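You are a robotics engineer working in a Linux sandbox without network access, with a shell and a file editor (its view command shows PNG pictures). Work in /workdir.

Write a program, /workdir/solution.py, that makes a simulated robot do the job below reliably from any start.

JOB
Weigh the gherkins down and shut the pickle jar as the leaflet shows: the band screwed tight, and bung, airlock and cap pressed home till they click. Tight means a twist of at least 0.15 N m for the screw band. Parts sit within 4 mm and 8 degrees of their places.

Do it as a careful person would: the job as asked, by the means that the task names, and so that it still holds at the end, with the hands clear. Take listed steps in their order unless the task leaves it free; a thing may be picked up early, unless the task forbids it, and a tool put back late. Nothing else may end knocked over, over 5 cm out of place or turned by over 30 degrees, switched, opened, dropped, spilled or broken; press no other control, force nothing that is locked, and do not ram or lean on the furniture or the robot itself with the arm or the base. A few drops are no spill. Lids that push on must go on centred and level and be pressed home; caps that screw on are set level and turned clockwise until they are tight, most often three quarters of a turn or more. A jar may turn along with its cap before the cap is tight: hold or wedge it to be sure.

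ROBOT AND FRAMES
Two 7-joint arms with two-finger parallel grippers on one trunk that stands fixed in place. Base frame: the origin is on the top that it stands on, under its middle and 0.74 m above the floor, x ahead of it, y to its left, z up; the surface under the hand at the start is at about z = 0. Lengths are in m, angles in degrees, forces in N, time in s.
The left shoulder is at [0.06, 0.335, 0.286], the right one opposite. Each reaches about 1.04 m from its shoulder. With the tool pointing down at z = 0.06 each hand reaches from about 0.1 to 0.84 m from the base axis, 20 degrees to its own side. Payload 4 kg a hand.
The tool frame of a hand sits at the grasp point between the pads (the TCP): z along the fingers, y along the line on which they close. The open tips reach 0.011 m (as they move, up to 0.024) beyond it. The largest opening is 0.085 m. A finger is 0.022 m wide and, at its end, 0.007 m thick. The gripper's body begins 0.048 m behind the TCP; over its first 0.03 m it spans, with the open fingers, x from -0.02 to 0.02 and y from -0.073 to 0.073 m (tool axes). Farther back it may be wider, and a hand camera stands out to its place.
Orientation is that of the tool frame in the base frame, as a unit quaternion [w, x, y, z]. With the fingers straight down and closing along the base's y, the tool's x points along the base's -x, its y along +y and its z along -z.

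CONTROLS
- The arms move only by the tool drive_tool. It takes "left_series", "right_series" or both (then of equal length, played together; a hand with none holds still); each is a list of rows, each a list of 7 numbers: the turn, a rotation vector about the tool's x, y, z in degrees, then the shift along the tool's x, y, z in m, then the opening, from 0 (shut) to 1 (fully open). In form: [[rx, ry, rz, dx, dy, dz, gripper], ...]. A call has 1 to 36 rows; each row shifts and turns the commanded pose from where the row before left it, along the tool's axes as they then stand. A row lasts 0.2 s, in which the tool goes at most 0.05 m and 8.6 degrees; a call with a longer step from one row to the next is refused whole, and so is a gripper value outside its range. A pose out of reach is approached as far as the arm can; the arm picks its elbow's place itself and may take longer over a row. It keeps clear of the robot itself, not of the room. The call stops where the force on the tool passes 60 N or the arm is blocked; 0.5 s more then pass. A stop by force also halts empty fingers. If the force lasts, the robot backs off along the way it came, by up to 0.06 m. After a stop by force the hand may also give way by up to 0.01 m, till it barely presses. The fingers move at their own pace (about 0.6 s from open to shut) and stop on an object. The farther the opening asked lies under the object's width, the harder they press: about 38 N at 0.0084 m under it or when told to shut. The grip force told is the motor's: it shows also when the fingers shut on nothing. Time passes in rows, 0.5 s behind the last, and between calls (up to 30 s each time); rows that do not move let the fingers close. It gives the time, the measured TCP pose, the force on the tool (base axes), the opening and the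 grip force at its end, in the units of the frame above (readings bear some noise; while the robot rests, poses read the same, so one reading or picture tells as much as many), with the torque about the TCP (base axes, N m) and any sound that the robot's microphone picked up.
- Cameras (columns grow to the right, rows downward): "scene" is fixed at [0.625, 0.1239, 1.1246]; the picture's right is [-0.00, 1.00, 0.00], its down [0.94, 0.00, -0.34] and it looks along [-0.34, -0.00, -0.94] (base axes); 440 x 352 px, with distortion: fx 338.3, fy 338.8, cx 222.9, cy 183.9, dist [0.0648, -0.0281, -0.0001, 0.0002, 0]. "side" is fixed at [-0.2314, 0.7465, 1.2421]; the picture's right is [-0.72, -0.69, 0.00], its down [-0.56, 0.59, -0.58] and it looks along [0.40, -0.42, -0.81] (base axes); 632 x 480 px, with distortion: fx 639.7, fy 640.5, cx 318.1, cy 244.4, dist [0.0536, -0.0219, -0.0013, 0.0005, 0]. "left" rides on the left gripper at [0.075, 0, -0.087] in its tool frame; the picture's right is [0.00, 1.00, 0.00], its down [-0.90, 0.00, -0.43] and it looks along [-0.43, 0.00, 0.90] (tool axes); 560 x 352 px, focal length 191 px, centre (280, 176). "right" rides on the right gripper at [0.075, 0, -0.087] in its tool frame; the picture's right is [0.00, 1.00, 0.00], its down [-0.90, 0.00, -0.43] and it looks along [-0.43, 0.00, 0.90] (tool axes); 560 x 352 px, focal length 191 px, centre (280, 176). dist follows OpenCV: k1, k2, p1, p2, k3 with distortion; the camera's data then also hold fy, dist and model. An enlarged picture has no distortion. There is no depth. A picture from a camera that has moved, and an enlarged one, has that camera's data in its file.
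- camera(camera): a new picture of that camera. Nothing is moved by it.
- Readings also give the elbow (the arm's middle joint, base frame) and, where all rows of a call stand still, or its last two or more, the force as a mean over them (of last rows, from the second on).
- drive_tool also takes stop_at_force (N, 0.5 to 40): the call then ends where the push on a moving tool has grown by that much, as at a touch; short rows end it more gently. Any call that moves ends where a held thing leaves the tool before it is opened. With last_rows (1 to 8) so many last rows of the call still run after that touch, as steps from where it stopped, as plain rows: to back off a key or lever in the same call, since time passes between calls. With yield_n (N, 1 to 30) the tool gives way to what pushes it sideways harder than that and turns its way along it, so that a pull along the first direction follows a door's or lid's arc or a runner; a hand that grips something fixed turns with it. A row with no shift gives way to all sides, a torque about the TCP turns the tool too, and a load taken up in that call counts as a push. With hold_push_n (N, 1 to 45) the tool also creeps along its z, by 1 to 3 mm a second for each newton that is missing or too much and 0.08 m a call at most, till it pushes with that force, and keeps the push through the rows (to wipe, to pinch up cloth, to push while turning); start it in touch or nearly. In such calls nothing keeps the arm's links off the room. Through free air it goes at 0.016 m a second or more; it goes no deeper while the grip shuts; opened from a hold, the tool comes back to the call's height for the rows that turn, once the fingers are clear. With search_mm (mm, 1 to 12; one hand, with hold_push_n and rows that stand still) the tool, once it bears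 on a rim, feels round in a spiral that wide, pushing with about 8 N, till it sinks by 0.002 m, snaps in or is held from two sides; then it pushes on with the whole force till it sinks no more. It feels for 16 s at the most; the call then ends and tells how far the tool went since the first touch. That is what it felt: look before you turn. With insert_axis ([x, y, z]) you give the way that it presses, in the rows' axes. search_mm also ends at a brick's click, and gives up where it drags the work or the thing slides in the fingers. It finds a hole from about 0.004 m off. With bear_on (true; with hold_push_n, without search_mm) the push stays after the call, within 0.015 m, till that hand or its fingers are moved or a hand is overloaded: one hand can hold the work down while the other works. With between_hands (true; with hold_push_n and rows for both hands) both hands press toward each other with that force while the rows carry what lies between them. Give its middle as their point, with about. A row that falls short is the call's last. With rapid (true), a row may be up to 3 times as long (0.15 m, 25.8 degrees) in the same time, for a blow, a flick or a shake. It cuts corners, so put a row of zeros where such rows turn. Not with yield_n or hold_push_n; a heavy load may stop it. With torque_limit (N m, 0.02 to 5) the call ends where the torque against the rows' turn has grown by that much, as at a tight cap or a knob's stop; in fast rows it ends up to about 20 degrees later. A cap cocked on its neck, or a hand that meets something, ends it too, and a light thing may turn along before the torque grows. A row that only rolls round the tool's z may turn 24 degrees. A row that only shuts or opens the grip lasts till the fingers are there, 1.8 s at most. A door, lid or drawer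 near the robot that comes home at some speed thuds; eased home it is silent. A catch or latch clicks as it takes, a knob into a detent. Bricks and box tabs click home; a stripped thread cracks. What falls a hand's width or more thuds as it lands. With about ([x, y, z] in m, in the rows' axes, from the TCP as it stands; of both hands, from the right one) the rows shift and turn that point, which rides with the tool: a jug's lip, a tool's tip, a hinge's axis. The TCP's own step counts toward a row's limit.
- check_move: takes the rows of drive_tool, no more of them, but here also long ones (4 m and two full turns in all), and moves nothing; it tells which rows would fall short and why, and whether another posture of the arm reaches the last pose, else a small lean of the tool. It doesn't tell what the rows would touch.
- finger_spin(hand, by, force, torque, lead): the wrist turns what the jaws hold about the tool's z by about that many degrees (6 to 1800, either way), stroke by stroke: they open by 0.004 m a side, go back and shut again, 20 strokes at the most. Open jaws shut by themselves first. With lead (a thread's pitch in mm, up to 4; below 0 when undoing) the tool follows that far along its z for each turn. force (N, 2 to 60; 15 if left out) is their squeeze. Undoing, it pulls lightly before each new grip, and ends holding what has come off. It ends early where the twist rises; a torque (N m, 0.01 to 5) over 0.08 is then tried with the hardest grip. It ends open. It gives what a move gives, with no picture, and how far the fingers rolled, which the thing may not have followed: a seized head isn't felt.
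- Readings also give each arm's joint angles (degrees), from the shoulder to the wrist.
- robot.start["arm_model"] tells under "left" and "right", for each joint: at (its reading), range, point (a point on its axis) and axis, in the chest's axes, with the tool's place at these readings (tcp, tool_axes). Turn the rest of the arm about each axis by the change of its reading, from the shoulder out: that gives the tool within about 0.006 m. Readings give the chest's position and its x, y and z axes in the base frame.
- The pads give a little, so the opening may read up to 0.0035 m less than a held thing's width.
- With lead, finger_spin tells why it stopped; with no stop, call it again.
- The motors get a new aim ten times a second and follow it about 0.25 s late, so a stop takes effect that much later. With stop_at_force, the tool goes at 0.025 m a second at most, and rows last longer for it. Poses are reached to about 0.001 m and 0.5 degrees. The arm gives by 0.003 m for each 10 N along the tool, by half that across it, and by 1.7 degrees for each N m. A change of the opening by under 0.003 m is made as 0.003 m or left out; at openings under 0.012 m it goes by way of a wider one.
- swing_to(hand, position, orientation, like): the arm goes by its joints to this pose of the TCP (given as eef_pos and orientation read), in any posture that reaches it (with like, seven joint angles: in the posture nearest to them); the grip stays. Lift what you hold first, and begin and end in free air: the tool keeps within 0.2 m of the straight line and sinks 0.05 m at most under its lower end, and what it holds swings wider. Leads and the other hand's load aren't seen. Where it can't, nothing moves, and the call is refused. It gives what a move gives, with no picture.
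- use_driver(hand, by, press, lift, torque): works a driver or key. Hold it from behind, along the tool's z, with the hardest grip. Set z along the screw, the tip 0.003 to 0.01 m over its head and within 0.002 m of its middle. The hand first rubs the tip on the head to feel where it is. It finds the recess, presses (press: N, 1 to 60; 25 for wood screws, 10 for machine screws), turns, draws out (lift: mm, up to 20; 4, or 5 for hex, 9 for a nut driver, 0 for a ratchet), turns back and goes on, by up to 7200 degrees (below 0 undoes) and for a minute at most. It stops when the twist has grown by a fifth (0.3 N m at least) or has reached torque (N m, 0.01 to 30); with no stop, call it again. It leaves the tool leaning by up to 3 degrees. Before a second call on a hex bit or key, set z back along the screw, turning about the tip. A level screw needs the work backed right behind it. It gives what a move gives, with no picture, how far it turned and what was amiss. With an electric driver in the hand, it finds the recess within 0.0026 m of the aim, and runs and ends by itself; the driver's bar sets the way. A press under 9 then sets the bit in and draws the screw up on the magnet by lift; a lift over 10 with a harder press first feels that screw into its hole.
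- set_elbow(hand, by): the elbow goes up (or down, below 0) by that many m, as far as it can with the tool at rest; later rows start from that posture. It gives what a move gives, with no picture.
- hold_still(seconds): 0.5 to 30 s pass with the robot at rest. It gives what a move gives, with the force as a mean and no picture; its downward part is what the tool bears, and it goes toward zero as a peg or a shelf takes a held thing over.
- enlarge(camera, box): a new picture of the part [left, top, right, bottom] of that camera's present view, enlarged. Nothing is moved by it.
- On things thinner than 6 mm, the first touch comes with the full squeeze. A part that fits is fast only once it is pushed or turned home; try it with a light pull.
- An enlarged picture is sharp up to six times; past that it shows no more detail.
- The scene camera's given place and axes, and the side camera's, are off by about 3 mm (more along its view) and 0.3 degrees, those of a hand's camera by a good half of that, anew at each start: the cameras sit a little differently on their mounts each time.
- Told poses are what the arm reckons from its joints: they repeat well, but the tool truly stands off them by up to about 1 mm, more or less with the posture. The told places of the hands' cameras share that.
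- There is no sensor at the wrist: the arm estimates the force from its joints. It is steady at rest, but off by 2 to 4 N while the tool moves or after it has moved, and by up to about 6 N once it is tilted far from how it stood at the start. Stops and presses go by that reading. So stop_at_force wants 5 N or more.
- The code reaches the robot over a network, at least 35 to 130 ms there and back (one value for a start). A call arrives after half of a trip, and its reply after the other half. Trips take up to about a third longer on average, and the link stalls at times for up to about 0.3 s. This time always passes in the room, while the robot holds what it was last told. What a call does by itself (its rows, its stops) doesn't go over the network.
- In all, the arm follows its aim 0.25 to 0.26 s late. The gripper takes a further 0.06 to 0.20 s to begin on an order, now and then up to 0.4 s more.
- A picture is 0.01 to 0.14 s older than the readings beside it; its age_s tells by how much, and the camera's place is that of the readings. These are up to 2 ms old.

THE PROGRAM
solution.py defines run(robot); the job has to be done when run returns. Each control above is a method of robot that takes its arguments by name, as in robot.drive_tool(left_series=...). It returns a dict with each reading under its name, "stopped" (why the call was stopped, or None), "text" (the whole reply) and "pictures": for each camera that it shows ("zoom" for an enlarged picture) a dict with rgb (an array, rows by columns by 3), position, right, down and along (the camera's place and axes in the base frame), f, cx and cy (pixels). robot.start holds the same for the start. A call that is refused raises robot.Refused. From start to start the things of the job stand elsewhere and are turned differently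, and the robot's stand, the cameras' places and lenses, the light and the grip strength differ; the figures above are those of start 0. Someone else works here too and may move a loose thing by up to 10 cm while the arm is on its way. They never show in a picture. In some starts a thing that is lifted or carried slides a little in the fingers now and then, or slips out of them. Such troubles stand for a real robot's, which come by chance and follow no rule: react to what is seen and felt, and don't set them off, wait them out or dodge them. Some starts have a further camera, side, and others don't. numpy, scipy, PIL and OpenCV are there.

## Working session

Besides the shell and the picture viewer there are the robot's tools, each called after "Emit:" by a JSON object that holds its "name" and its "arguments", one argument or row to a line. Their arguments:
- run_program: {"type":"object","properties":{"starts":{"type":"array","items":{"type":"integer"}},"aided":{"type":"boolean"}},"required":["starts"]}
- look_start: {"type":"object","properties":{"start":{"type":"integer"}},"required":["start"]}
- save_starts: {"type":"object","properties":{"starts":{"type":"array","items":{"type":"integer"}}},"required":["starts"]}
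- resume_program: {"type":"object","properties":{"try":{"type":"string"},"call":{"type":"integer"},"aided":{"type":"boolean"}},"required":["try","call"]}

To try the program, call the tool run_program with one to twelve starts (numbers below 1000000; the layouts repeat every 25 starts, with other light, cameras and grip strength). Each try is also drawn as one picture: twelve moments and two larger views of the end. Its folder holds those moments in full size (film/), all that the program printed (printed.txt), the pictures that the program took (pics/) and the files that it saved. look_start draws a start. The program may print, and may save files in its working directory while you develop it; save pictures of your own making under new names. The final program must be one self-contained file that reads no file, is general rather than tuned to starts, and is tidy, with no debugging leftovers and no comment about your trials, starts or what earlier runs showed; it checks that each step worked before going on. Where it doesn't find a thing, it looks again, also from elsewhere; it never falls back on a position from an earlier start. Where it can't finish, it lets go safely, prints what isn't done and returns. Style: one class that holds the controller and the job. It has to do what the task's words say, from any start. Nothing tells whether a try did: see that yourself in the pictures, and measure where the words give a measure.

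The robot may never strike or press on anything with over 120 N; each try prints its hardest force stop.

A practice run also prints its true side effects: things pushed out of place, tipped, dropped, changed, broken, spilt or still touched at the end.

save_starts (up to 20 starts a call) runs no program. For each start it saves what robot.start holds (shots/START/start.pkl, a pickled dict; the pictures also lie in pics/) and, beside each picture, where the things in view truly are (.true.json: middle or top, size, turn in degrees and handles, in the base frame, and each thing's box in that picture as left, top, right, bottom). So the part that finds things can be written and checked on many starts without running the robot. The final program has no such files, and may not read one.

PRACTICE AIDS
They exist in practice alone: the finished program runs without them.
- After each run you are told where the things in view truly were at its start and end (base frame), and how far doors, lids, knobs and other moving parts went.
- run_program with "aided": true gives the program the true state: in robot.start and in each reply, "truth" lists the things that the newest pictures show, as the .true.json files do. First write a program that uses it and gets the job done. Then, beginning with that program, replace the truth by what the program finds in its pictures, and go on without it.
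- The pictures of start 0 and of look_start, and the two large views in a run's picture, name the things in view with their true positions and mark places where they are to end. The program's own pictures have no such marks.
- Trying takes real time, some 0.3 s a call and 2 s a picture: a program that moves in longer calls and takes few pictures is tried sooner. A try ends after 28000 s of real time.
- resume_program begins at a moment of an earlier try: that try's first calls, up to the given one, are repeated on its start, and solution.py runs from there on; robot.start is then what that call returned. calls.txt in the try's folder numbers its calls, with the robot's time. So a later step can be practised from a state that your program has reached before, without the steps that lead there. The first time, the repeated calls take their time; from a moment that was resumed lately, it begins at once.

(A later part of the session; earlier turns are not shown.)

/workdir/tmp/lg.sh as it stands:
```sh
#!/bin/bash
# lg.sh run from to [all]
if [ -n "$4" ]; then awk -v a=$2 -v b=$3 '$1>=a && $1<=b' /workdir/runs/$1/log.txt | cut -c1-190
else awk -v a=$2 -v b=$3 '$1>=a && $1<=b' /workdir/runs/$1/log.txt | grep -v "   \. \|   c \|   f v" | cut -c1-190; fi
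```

```bash
cd /workdir && tmp/lg.sh 056_start66 364 450 a | cut -c1-170
```

```text
 364        f v364 [1.0, 0.4, 0.4, 0.4, 0.6, 0.7] su 0.70 [ 0.1 -0.2 -0.5 -0.1 -0.5 -0.1]
 364        f v364 [1.0, 0.4, 0.4, 0.4, 0.6, 0.7] su 0.78 [-0.  -0.2 -0.3 -0.2 -0.5 -0. ]
 364        f v364 [1.0, 0.4, 0.4, 0.4, 0.6, 0.7] su 0.75 [-0.1 -0.2 -0.2 -0.2 -0.3  0.1]
 364        f v364 [0.4, 0.4, 4.0, 0.4, 1.0, 0.7] su 0.71 [ 0.4 -0.2 -0.5 -0.1 -0.6 -0.3]
 364        f v364 [0.4, 0.4, 4.0, 0.4, 1.0, 0.7] su 0.78 [ 0.2 -0.2 -0.4 -0.2 -0.5 -0.2]
 364        f v364 [0.4, 0.4, 4.0, 0.4, 1.0, 0.7] su 0.77 [ 0.1 -0.2 -0.3 -0.2 -0.4 -0.1]
 364        f v364 [1.2, 0.4, 5.0, 0.6, 8.0, 1.0] su 0.74 [ 0.4 -0.2 -1.  -0.2 -0.5 -0.3]
 364        f v364 [1.2, 0.4, 5.0, 0.6, 8.0, 1.0] su 0.81 [ 0.2 -0.2 -0.6 -0.3 -0.5 -0. ]
 364        f v364 [1.2, 0.4, 5.0, 0.6, 8.0, 1.0] su 0.75 [-0.  -0.2 -0.3 -0.3 -0.4  0.1]
 364    = measure_hold -> None bung(279.8,334.2,30.4 y0 t0.7)T(280,335,41 f30 y24 t1)
 364   = pick bung -> True 
 364   { lower bung
 365       . swing l (270.6,-4.9,253.2 y0 t155.3) F [ 1.3 -0.9 -1.1] w20.4/7  [-43  27  -2  87 -16  84 -41]
 367        f v367 [3.0, 3.0, 0.5, 0.0, 0.0, 3.0] su 0.80 [-0.7  0.5  0.2  0.   0.  -0.2]
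 367        f v367 [1.2, 1.2, 0.0, 0.0, 0.0, 0.0] su 0.85 [1.1 1.  0.  0.  0.  0. ]
 367    = sight -> True (293.0,-91.7,0.0 y-0 t0.0)T(294,-92,88 f0 y-97 t0)
 368       . swing l (271.3,1.7,282.9 y0 t155.3) F [ 1.6 -0.8 -2.2] w20.4/8  [-42  25  -2  84 -16  89 -42]
 369       . swing l (297.0,-90.7,255.5 y0 t155.2) F [-0.3 -0.4 -0.2] w20.4/7  [-48  38  -1  68 -18  92 -47]
 371        f v371 [1.0, 0.4, 0.4, 0.4, 0.6, 0.7] su 0.75 [ 0.3  0.2 -0.4 -0.  -0.2 -0.1]
 371        f v371 [1.0, 0.4, 0.4, 0.4, 0.6, 0.7] su 0.80 [ 0.1  0.1 -0.2 -0.1 -0.   0.1]
 371        f v371 [1.0, 0.4, 0.4, 0.4, 0.6, 0.7] su 0.79 [ 0.   0.1 -0.  -0.2  0.1  0.2]
 371        f v371 [0.4, 0.4, 4.0, 0.4, 1.0, 0.7] su 0.74 [ 0.4  0.2 -0.2 -0.  -0.2 -0. ]
 371        f v371 [0.4, 0.4, 4.0, 0.4, 1.0, 0.7] su 0.79 [ 0.2  0.1 -0.1 -0.1 -0.  -0.1]
 371        f v371 [0.4, 0.4, 4.0, 0.4, 1.0, 0.7] su 0.79 [ 0.   0.1 -0.1 -0.2  0.2 -0. ]
 371        f v371 [1.2, 0.4, 5.0, 0.6, 8.0, 1.0] su 0.76 [ 0.5  0.2 -0.7 -0.1 -0.1 -0. ]
 371        f v371 [1.2, 0.4, 5.0, 0.6, 8.0, 1.0] su 0.80 [ 0.3  0.1 -0.4 -0.3 -0.   0.1]
 371        f v371 [1.2, 0.4, 5.0, 0.6, 8.0, 1.0] su 0.69 [ 0.   0.1 -0.2 -0.3  0.6  0.2]
 371    = measure_hold -> None bung(294.3,-90.4,218.2 y0 t0.3)T(295,-91,229 f218 y24 t0)
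 372       . drive l (296.9,-90.6,242.4 y0 t155.6) F [ 0.7 -2.5  0.9] w25.5/40  Mz-0.15
 373       . drive l (297.0,-90.7,236.0 y-0 t155.0) F [ 1.6 -1.3  1.1] w25.8/40  Mz-0.19
 374       . drive l (297.6,-91.7,235.5 y0 t155.8) F [2.3 0.4 0.3] w25.8/40  Mz0.00
 375       . drive l (297.0,-90.4,235.7 y0 t155.8) F [ 1.9  0.5 -0.2] w25.8/40  Mz-0.01
 376       . drive l (296.9,-90.3,235.7 y0 t155.2) F [ 2.5 -0.4  0.4] w25.8/40  Mz-0.06
 377        . drive l (296.5,-91.5,229.1 y-0 t155.2) F [-0.3 -1.1  0.1] w25.8/40 STOP Mz-0.11
 378        . drive l (296.9,-91.7,229.1 y0 t155.4) F [ 0.8  0.1 -0.8] w25.8/40 STOP Mz-0.10
 378    = feel left -> 0.01543 (294.2,-91.3,191.4 y-0 t0.3)
 379      >> drive_tool ['the left tool went since the first touch: [-0.0003, -0.0015, -0.0013]']
 379       . drive l (297.0,-93.0,227.6 y-3 t155.1) F [-1.9  1.   6.9] w25.8/40  Mz-0.10
 380       . drive l (297.1,-92.9,227.6 y-3 t154.9) F [-1.8  0.5  3.5] w25.8/39  Mz-0.09
 381       . drive l (298.2,-89.9,254.9 y0 t155.9) F [-0.5 -1.  -1.8] w25.8/40  Mz-0.22
 383        f v383 [1.0, 0.4, 0.4, 0.4, 0.6, 0.7] su 0.70 [-0.3  0.5 -0.6 -0.  -0.7  0.2]
 383        f v383 [1.0, 0.4, 0.4, 0.4, 0.6, 0.7] su 0.73 [-0.3  0.3 -0.6 -0.  -0.7  0.1]
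 383        f v383 [1.0, 0.4, 0.4, 0.4, 0.6, 0.7] su 0.78 [-0.4  0.1 -0.5 -0.1 -0.6  0.1]
 383        f v383 [0.4, 0.4, 4.0, 0.4, 1.0, 0.7] su 0.74 [ 0.3  0.4 -0.9 -0.  -0.7  0.1]
 383        f v383 [0.4, 0.4, 4.0, 0.4, 1.0, 0.7] su 0.73 [ 0.3  0.3 -0.9 -0.  -0.6  0. ]
 383        f v383 [0.4, 0.4, 4.0, 0.4, 1.0, 0.7] su 0.78 [ 0.1  0.1 -0.8 -0.1 -0.6  0. ]
 383        f v383 [1.2, 0.4, 5.0, 0.6, 8.0, 1.0] su 0.75 [ 0.1  0.4 -1.3  0.  -0.6  0.1]
 383        f v383 [1.2, 0.4, 5.0, 0.6, 8.0, 1.0] su 0.75 [ 0.   0.2 -1.1 -0.1 -0.6  0.1]
 383        f v383 [1.2, 0.4, 5.0, 0.6, 8.0, 1.0] su 0.78 [-0.2  0.1 -0.8 -0.1 -0.7  0.2]
 383    = measure_hold -> None bung(294.7,-90.1,217.0 y0 t0.3)T(295,-90,227 f216 y23 t0)
 384       . swing l (268.3,-4.3,253.2 y0 t155.8) F [ 0.9 -2.4 -0.9] w25.8/40  [-44  26  -2  87 -16  84 -41]
 386        f v386 [3.0, 3.0, 0.5, 0.0, 0.0, 3.0] su 0.84 [0.  0.1 0.7 0.  0.  0.2]
 386        f v386 [1.2, 1.2, 0.0, 0.0, 0.0, 0.0] su 0.95 [0. 0. 0. 0. 0. 0.]
 386    = sight -> True (293.0,-91.6,0.0 y0 t0.0)T(294,-92,88 f0 y-97 t0)
 387       . swing l (269.7,1.4,282.8 y0 t155.8) F [-0.3 -1.  -0.6] w25.8/40  [-43  25  -2  85 -16  89 -42]
 388       . swing l (296.7,-90.6,255.5 y0 t155.8) F [ 0.2 -0.7 -1.5] w25.8/40  [-48  37  -2  68 -17  91 -48]
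 390        f v390 [1.0, 0.4, 0.4, 0.4, 0.6, 0.7] su 0.74 [ 0.8  0.2 -0.1  0.1 -0.1 -0. ]
 390        f v390 [1.0, 0.4, 0.4, 0.4, 0.6, 0.7] su 0.74 [ 0.8 -0.  -0.   0.  -0.  -0. ]
 390        f v390 [1.0, 0.4, 0.4, 0.4, 0.6, 0.7] su 0.77 [ 0.7 -0.2  0.1 -0.  -0.  -0. ]
 390        f v390 [0.4, 0.4, 4.0, 0.4, 1.0, 0.7] su 0.69 [ 0.3  0.2  0.5 -0.  -0.2  0.1]
 390        f v390 [0.4, 0.4, 4.0, 0.4, 1.0, 0.7] su 0.73 [ 0.4  0.1  0.5 -0.  -0.1  0. ]
 390        f v390 [0.4, 0.4, 4.0, 0.4, 1.0, 0.7] su 0.78 [ 0.3 -0.2  0.6  0.  -0.1 -0. ]
 390        f v390 [1.2, 0.4, 5.0, 0.6, 8.0, 1.0] su 0.73 [ 0.9  0.2 -0.2  0.1 -0.  -0.1]
 390        f v390 [1.2, 0.4, 5.0, 0.6, 8.0, 1.0] su 0.74 [ 0.8 -0.  -0.1 -0.  -0.  -0. ]
 390        f v390 [1.2, 0.4, 5.0, 0.6, 8.0, 1.0] su 0.79 [ 0.7 -0.2  0.1 -0.  -0.  -0.1]
 390    = measure_hold -> None bung(295.0,-90.3,217.9 y0 t0.1)T(295,-91,228 f217 y23 t1)
 391       . drive l (296.2,-90.5,242.1 y0 t156.2) F [ 1.4  0.3 -0.3] w25.8/40  Mz0.05
 392       . drive l (296.9,-90.9,235.2 y0 t155.6) F [ 0.  -0.9 -0.6] w25.8/40  Mz0.00
 393       . drive l (296.8,-90.6,236.3 y-0 t156.1) F [ 1.2 -0.2 -1.6] w25.8/40  Mz-0.02
 394       . drive l (296.7,-90.7,235.1 y0 t156.2) F [ 0.3  0.9 -1.8] w25.8/40  Mz0.09
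 395        . drive l (296.2,-91.6,229.0 y0 t156.2) F [0.7 0.6 1.7] w25.8/40 STOP Mz-0.05
 396        . drive l (296.3,-91.2,229.1 y0 t156.1) F [ 0.2 -3.2  0.4] w25.8/40 STOP Mz-0.37
 396    = feel left -> 0.01559 (294.2,-91.1,191.6 y-0 t0.2)
 397      >> drive_tool ['the left tool went since the first touch: [-0.0015, 0.0013, -0.0019]', 'stopped in row 8 (left hand): it sank and bears again, or is held from t
 397       . drive l (294.6,-90.3,227.0 y-3 t158.4) F [ 0.8  0.7 -0.3] w25.8/40 STOP Mz-0.10
 398       . drive l (294.6,-90.3,227.2 y-3 t158.4) F [ 0.9  1.  -0.2] w25.8/40  Mz-0.08
 399       . drive l (296.9,-90.4,255.8 y0 t156.2) F [ 1.2  0.9 -1.9] w25.8/40  Mz-0.07
 401        f v401 [1.0, 0.4, 0.4, 0.4, 0.6, 0.7] su 0.70 [-0.1  0.3 -0.2  0.   0.2  0.1]
 401        f v401 [1.0, 0.4, 0.4, 0.4, 0.6, 0.7] su 0.75 [-0.2  0.1 -0.2  0.   0.2  0. ]
 401        f v401 [1.0, 0.4, 0.4, 0.4, 0.6, 0.7] su 0.77 [-0.2 -0.  -0.1 -0.1  0.2  0.1]
 401        f v401 [0.4, 0.4, 4.0, 0.4, 1.0, 0.7] su 0.73 [ 0.1  0.3 -0.4  0.   0.2  0.1]
 401        f v401 [0.4, 0.4, 4.0, 0.4, 1.0, 0.7] su 0.77 [ 0.   0.1 -0.3  0.   0.3  0. ]
 401        f v401 [0.4, 0.4, 4.0, 0.4, 1.0, 0.7] su 0.77 [-0.1 -0.  -0.2 -0.   0.3 -0. ]
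 401        f v401 [1.2, 0.4, 5.0, 0.6, 8.0, 1.0] su 0.76 [ 0.1  0.3 -0.5  0.1  0.3  0. ]
 401        f v401 [1.2, 0.4, 5.0, 0.6, 8.0, 1.0] su 0.76 [-0.1  0.1 -0.3  0.   0.3  0. ]
 401        f v401 [1.2, 0.4, 5.0, 0.6, 8.0, 1.0] su 0.78 [-0.2 -0.  -0.1 -0.1  0.3  0.1]
 401    = measure_hold -> None bung(294.7,-90.2,218.2 y0 t0.5)T(295,-91,229 f217 y23 t1)
 402       . swing l (269.1,-4.3,253.6 y0 t155.8) F [ 0.8  0.2 -1.5] w25.8/39  [-44  26  -1  87 -16  84 -41]
 404        f v404 [3.0, 3.0, 0.5, 0.0, 0.0, 3.0] su 0.85 [-0.2  0.   0.6  0.   0.   0.1]
 404        f v404 [1.2, 1.2, 0.0, 0.0, 0.0, 0.0] su 0.95 [0. 0. 0. 0. 0. 0.]
 404    = sight -> True (292.8,-91.6,0.0 y0 t0.0)T(294,-92,88 f0 y-97 t0)
 405       . swing l (297.8,-91.0,254.9 y0 t155.8) F [ 1.5  0.2 -0.8] w25.8/40  [-48  38  -1  68 -17  91 -47]
 407        f v407 [1.0, 0.4, 0.4, 0.4, 0.6, 0.7] su 0.69 [-0.2  0.4 -0.3  0.  -0.   0.1]
 407        f v407 [1.0, 0.4, 0.4, 0.4, 0.6, 0.7] su 0.73 [-0.2  0.2 -0.3  0.   0.   0. ]
 407        f v407 [1.0, 0.4, 0.4, 0.4, 0.6, 0.7] su 0.77 [-0.2  0.1 -0.2 -0.   0.1  0. ]
 407        f v407 [0.4, 0.4, 4.0, 0.4, 1.0, 0.7] su 0.72 [ 0.1  0.4 -0.4  0.   0.   0.1]
 407        f v407 [0.4, 0.4, 4.0, 0.4, 1.0, 0.7] su 0.74 [ 0.1  0.2 -0.4  0.   0.1  0. ]
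 407        f v407 [0.4, 0.4, 4.0, 0.4, 1.0, 0.7] su 0.78 [-0.   0.1 -0.3 -0.   0.1  0. ]
 407        f v407 [1.2, 0.4, 5.0, 0.6, 8.0, 1.0] su 0.75 [ 0.1  0.3 -0.7  0.1  0.1  0. ]
 407        f v407 [1.2, 0.4, 5.0, 0.6, 8.0, 1.0] su 0.74 [-0.   0.2 -0.5  0.1  0.1 -0.1]
 407        f v407 [1.2, 0.4, 5.0, 0.6, 8.0, 1.0] su 0.78 [-0.2  0.1 -0.3 -0.   0.1  0.1]
 407    = measure_hold -> None bung(295.5,-90.6,218.2 y-0 t0.2)T(296,-91,229 f217 y23 t1)
 408       . drive l (297.2,-90.9,241.9 y0 t155.9) F [-0.5 -0.2  1.2] w25.8/40  Mz-0.05
 409       . drive l (298.4,-90.2,235.7 y0 t155.8) F [-0.4  0.4  0. ] w25.8/40  Mz-0.06
 410       . drive l (297.9,-91.4,234.2 y0 t155.8) F [ 0.4 -0.4 -0.5] w25.8/40  Mz-0.09
 411       . drive l (297.1,-90.3,236.2 y0 t155.7) F [-0.4 -1.   0.2] w25.8/40  Mz-0.24
 412       . drive l (298.5,-90.8,234.7 y0 t155.8) F [ 2.1 -0.8  0. ] w25.8/40  Mz-0.16
 413        . drive l (297.0,-91.1,229.0 y-0 t155.8) F [ 0.4 -0.3  0.1] w25.8/40 STOP Mz-0.15
 414        . drive l (297.1,-91.1,229.0 y-0 t155.6) F [0.9 0.2 0.1] w25.8/39 STOP Mz-0.17
 414    = feel left -> 0.01593 (294.5,-91.1,191.9 y-0 t0.4)
 415      >> drive_tool ['the left tool went since the first touch: [-0.0021, 0.0006, -0.0012]', 'stopped in row 8 (left hand): it sank and bears again, or is held from t
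 415       . drive l (295.2,-90.6,227.8 y-1 t158.4) F [-0.5 -0.9  2.2] w25.8/40 STOP Mz-0.21
 416       . drive l (295.2,-90.6,227.9 y-1 t158.4) F [-0.4 -1.3  1. ] w25.8/40  Mz-0.22
 417       . drive l (297.4,-89.6,255.3 y-0 t155.9) F [ 2.1 -1.  -1.5] w25.8/40  Mz-0.21
 419        f v419 [1.0, 0.4, 0.4, 0.4, 0.6, 0.7] su 0.75 [ 0.2  0.5 -0.3  0.  -0.7  0.1]
 419        f v419 [1.0, 0.4, 0.4, 0.4, 0.6, 0.7] su 0.76 [ 0.2  0.3 -0.2  0.  -0.7  0.1]
 419        f v419 [1.0, 0.4, 0.4, 0.4, 0.6, 0.7] su 0.78 [ 0.2  0.2 -0.1 -0.  -0.7  0.1]
 419        f v419 [0.4, 0.4, 4.0, 0.4, 1.0, 0.7] su 0.72 [ 0.3  0.5 -0.1  0.  -0.9  0.1]
 419        f v419 [0.4, 0.4, 4.0, 0.4, 1.0, 0.7] su 0.76 [ 0.3  0.3 -0.1 -0.  -0.8  0.1]
 419        f v419 [0.4, 0.4, 4.0, 0.4, 1.0, 0.7] su 0.77 [ 0.1  0.2 -0.  -0.  -0.8  0. ]
 419        f v419 [1.2, 0.4, 5.0, 0.6, 8.0, 1.0] su 0.73 [ 0.5  0.4 -0.6  0.1 -0.8  0.1]
 419        f v419 [1.2, 0.4, 5.0, 0.6, 8.0, 1.0] su 0.71 [ 0.3  0.3 -0.4  0.  -0.8  0.1]
 419        f v419 [1.2, 0.4, 5.0, 0.6, 8.0, 1.0] su 0.76 [ 0.2  0.2 -0.2 -0.  -0.8  0.1]
 419    = measure_hold -> None bung(294.7,-90.1,217.9 y-0 t0.7)T(295,-90,228 f217 y23 t0)
 420       . swing l (267.9,-4.2,252.7 y1 t156.3) F [ 1.8 -1.3 -0.8] w25.8/40  [-44  26  -2  88 -16  84 -42]
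 422        f v422 [3.0, 3.0, 0.5, 0.0, 0.0, 3.0] su 0.85 [ 0.5  0.4  0.7  0.   0.  -0. ]
 422        f v422 [1.2, 1.2, 0.0, 0.0, 0.0, 0.0] su 0.94 [-0.  0.  0.  0.  0.  0.]
 422    = sight -> True (293.3,-91.2,0.0 y0 t0.0)T(294,-91,88 f0 y-97 t0)
 423       . swing l (296.4,-89.6,255.0 y1 t156.3) F [0.1 0.2 0. ] w25.8/40  [-48  37  -2  69 -16  90 -48]
 425        f v425 [1.0, 0.4, 0.4, 0.4, 0.6, 0.7] su 0.70 [-0.   0.2 -0.2  0.  -0.2  0.1]
 425        f v425 [1.0, 0.4, 0.4, 0.4, 0.6, 0.7] su 0.73 [-0.   0.  -0.2  0.  -0.2 -0. ]
 425        f v425 [1.0, 0.4, 0.4, 0.4, 0.6, 0.7] su 0.79 [-0.1 -0.1 -0.1 -0.  -0.1 -0. ]
 425        f v425 [0.4, 0.4, 4.0, 0.4, 1.0, 0.7] su 0.69 [ 0.2  0.2 -0.3  0.  -0.2  0.1]
 425        f v425 [0.4, 0.4, 4.0, 0.4, 1.0, 0.7] su 0.74 [ 0.1  0.  -0.2  0.  -0.2  0. ]
 425        f v425 [0.4, 0.4, 4.0, 0.4, 1.0, 0.7] su 0.78 [ 0.  -0.1 -0.2 -0.  -0.1 -0. ]
 425        f v425 [1.2, 0.4, 5.0, 0.6, 8.0, 1.0] su 0.74 [ 0.2  0.2 -0.6  0.1 -0.2 -0. ]
 425        f v425 [1.2, 0.4, 5.0, 0.6, 8.0, 1.0] su 0.74 [ 0.1  0.  -0.4  0.1 -0.1 -0.1]
 425        f v425 [1.2, 0.4, 5.0, 0.6, 8.0, 1.0] su 0.77 [-0.  -0.1 -0.2 -0.  -0.1 -0. ]
 425    = measure_hold -> None bung(294.3,-89.0,217.8 y0 t0.2)T(295,-89,228 f217 y23 t0)
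 426       . drive l (295.8,-89.1,242.6 y0 t156.9) F [0.  0.4 0.8] w25.8/40  Mz-0.05
 427       . drive l (296.5,-89.4,233.9 y0 t156.3) F [ 0.8 -0.4  0.4] w25.8/39  Mz-0.21
 428        . drive l (296.4,-90.9,228.8 y0 t156.3) F [ 0.8 -2.1  0.6] w25.8/40 STOP Mz-0.01
 429        . drive l (297.0,-89.7,229.2 y0 t156.3) F [ 1.6 -0.4  0.6] w25.8/40 STOP Mz0.06
 429    = feel left -> 0.01622 (294.7,-89.7,192.2 y0 t0.3)
 430      >> drive_tool ['the left tool went since the first touch: [-0.0015, 0.0035, -0.0045]', 'stopped in row 8 (left hand): it sank and bears again, or is held from t
 430       . drive l (295.0,-87.4,224.2 y2 t157.2) F [ 1.2  0.3 -2.2] w25.8/40 STOP Mz-0.08
 431       . drive l (295.0,-87.3,224.2 y2 t157.2) F [ 1.   0.2 -2.6] w25.8/39  Mz-0.08
 432       . drive l (296.7,-88.7,254.8 y0 t156.6) F [ 0.5 -0.4 -1.6] w25.8/40  Mz-0.31
 434        f v434 [1.0, 0.4, 0.4, 0.4, 0.6, 0.7] su 0.74 [ 0.   0.2 -0.1  0.1  0.3 -0. ]
 434        f v434 [1.0, 0.4, 0.4, 0.4, 0.6, 0.7] su 0.75 [ 0.   0.  -0.1  0.   0.4 -0. ]
 434        f v434 [1.0, 0.4, 0.4, 0.4, 0.6, 0.7] su 0.78 [-0.  -0.1 -0.   0.   0.4 -0.1]
 434        f v434 [0.4, 0.4, 4.0, 0.4, 1.0, 0.7] su 0.74 [ 0.1  0.2 -0.1  0.1  0.3  0.1]
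 434        f v434 [0.4, 0.4, 4.0, 0.4, 1.0, 0.7] su 0.74 [ 0.1  0.  -0.1  0.   0.4  0. ]
 434        f v434 [0.4, 0.4, 4.0, 0.4, 1.0, 0.7] su 0.79 [ 0.  -0.1 -0.   0.1  0.5 -0. ]
 434        f v434 [1.2, 0.4, 5.0, 0.6, 8.0, 1.0] su 0.74 [ 0.2  0.1 -0.4  0.2  0.5 -0.1]
 434        f v434 [1.2, 0.4, 5.0, 0.6, 8.0, 1.0] su 0.75 [ 0.1  0.  -0.2  0.1  0.5 -0.1]
 434        f v434 [1.2, 0.4, 5.0, 0.6, 8.0, 1.0] su 0.80 [ 0.  -0.1 -0.1  0.1  0.5 -0.1]
 434    = measure_hold -> None bung(294.8,-88.7,218.6 y0 t0.6)T(295,-89,229 f217 y23 t1)
 435       . swing l (268.6,-3.6,253.6 y0 t156.2) F [ 2.7  0.6 -0.4] w25.8/40  [-44  26  -1  88 -16  84 -41]
 437        f v437 [3.0, 3.0, 0.5, 0.0, 0.0, 3.0] su 0.85 [-0.1 -0.4  0.6  0.   0.   4.1]
 437        f v437 [1.2, 1.2, 0.0, 0.0, 0.0, 0.0] su 0.95 [0.1 0.  0.  0.  0.  0. ]
 437    = sight -> True (293.2,-91.6,0.0 y4 t0.0)T(294,-92,88 f0 y-93 t0)
 438       . swing l (270.2,1.9,282.9 y0 t156.2) F [ 1.2 -1.1 -1.6] w25.8/40  [-44  24  -1  85 -16  89 -42]
 439       . swing l (296.2,-91.9,254.5 y0 t156.2) F [-0.4 -0.2  0.9] w25.8/40  [-49  37  -2  68 -17  91 -48]
 441        f v441 [1.0, 0.4, 0.4, 0.4, 0.6, 0.7] su 0.71 [ 0.4  0.5 -0.3  0.  -0.1  0.1]
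 441        f v441 [1.0, 0.4, 0.4, 0.4, 0.6, 0.7] su 0.75 [ 0.4  0.3 -0.2  0.  -0.1  0. ]
 441        f v441 [1.0, 0.4, 0.4, 0.4, 0.6, 0.7] su 0.77 [ 0.3  0.2 -0.1 -0.  -0.   0.1]
 441        f v441 [0.4, 0.4, 4.0, 0.4, 1.0, 0.7] su 0.71 [ 0.4  0.5  0.   0.  -0.2  0.1]
 441        f v441 [0.4, 0.4, 4.0, 0.4, 1.0, 0.7] su 0.73 [ 0.4  0.3  0.1  0.  -0.1  0.1]
 441        f v441 [0.4, 0.4, 4.0, 0.4, 1.0, 0.7] su 0.77 [ 0.3  0.2  0.1 -0.  -0.1  0. ]
 441        f v441 [1.2, 0.4, 5.0, 0.6, 8.0, 1.0] su 0.73 [ 0.7  0.4 -0.6  0.1 -0.1  0.1]
 441        f v441 [1.2, 0.4, 5.0, 0.6, 8.0, 1.0] su 0.75 [ 0.5  0.3 -0.4  0.1 -0.1  0.1]
 441        f v441 [1.2, 0.4, 5.0, 0.6, 8.0, 1.0] su 0.77 [ 0.4  0.2 -0.2 -0.   0.   0.1]
 441    = measure_hold -> None bung(294.5,-91.6,218.0 y-0 t0.1)T(294,-92,228 f217 y23 t1)
 442       . drive l (295.9,-90.9,241.5 y0 t156.2) F [0.7 0.5 1. ] w25.8/40  Mz-0.10
 443       . drive l (296.2,-91.2,235.1 y0 t156.2) F [ 1.   2.1 -1. ] w25.8/40  Mz-0.04
 444        . drive l (296.7,-91.6,228.9 y0 t156.3) F [ 1.3 -1.8 -1.6] w25.8/40 STOP Mz-0.10
 445        . drive l (296.6,-91.8,228.8 y0 t156.2) F [ 0.7 -0.1  0.3] w25.8/40 STOP Mz-0.07
 445    = feel left -> 0.01582 (294.7,-91.8,191.8 y-0 t0.1)
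 446      >> drive_tool ['the left tool went since the first touch: [0.0006, -0.002, -0.0045]', 'stopped in row 8 (left hand): it sank and bears again, or is held from tw
 446       . drive l (297.2,-93.7,224.4 y1 t155.2) F [ 1.5 -0.4  0.2] w25.8/40 STOP Mz-0.20
 447       . drive l (297.2,-93.7,224.4 y1 t155.2) F [ 1.4 -0.3 -0.1] w25.8/40  Mz-0.20
 448       . drive l (295.8,-91.2,255.1 y0 t156.5) F [ 1.9  0.8 -1.4] w25.8/40  Mz-0.09
 450        f v450 [1.0, 0.4, 0.4, 0.4, 0.6, 0.7] su 0.76 [-0.1  0.1 -0.   0.1 -0.  -0.1]
 450        f v450 [1.0, 0.4, 0.4, 0.4, 0.6, 0.7] su 0.77 [-0.1 -0.1  0.   0.1 -0.  -0.1]
 450        f v450 [1.0, 0.4, 0.4, 0.4, 0.6, 0.7] su 0.79 [-0.2 -0.2  0.1  0.   0.  -0.1]
 450        f v450 [0.4, 0.4, 4.0, 0.4, 1.0, 0.7] su 0.74 [-0.   0.  -0.1  0.1 -0.   0. ]
 450        f v450 [0.4, 0.4, 4.0, 0.4, 1.0, 0.7] su 0.79 [-0.1 -0.1 -0.1  0.1 -0.  -0. ]
 450        f v450 [0.4, 0.4, 4.0, 0.4, 1.0, 0.7] su 0.78 [-0.2 -0.3 -0.   0.   0.1 -0.1]
 450        f v450 [1.2, 0.4, 5.0, 0.6, 8.0, 1.0] su 0.74 [-0.   0.1 -0.2  0.2 -0.  -0.2]
 450        f v450 [1.2, 0.4, 5.0, 0.6, 8.0, 1.0] su 0.78 [-0.2 -0.1  0.1  0.1 -0.  -0.2]
 450        f v450 [1.2, 0.4, 5.0, 0.6, 8.0, 1.0] su 0.80 [-0.3 -0.2  0.2  0.   0.  -0.2]
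 450    = measure_hold -> None bung(293.5,-91.1,218.0 y0 t0.2)T(294,-91,228 f217 y23 t1)
 450   = lower bung -> False 
 450   { put_aside
 450    = plan bung -> (8.41,left,411) 
 450    = plan bung -> (3.868,right,774) 
 450    = plan bung -> (8.41,left,279) 
 450    = plan bung -> (5.676,left,544) 
 450    = plan bung -> (5.682,left,544) 
 450    = plan bung -> (4.838,right,49) 
 450    = plan bung -> (5.682,left,148) 
 450    = plan bung -> (8.826,right,709) 
 450    = plan bung -> (5.013,right,49) 
 450    = plan bung -> (4.096,right,115) 
 450    = plan bung -> (2.696,right,709) 
 450    = plan bung -> (6.259,right,49) 
 450    = plan bung -> (2.696,right,775) 
 450    = plan bung -> (7.707,right,643) 
 450    = plan bung -> (6.475,left,280) 
 450    = plan bung -> (4.136,right,544) 
 450    = plan bung -> (1.24,right,346) 
 450    = plan bung -> (11.3,left,475) 
 450    = plan bung -> (1.24,right,742) 
 450    = plan bung -> (4.838,right,511) 
```

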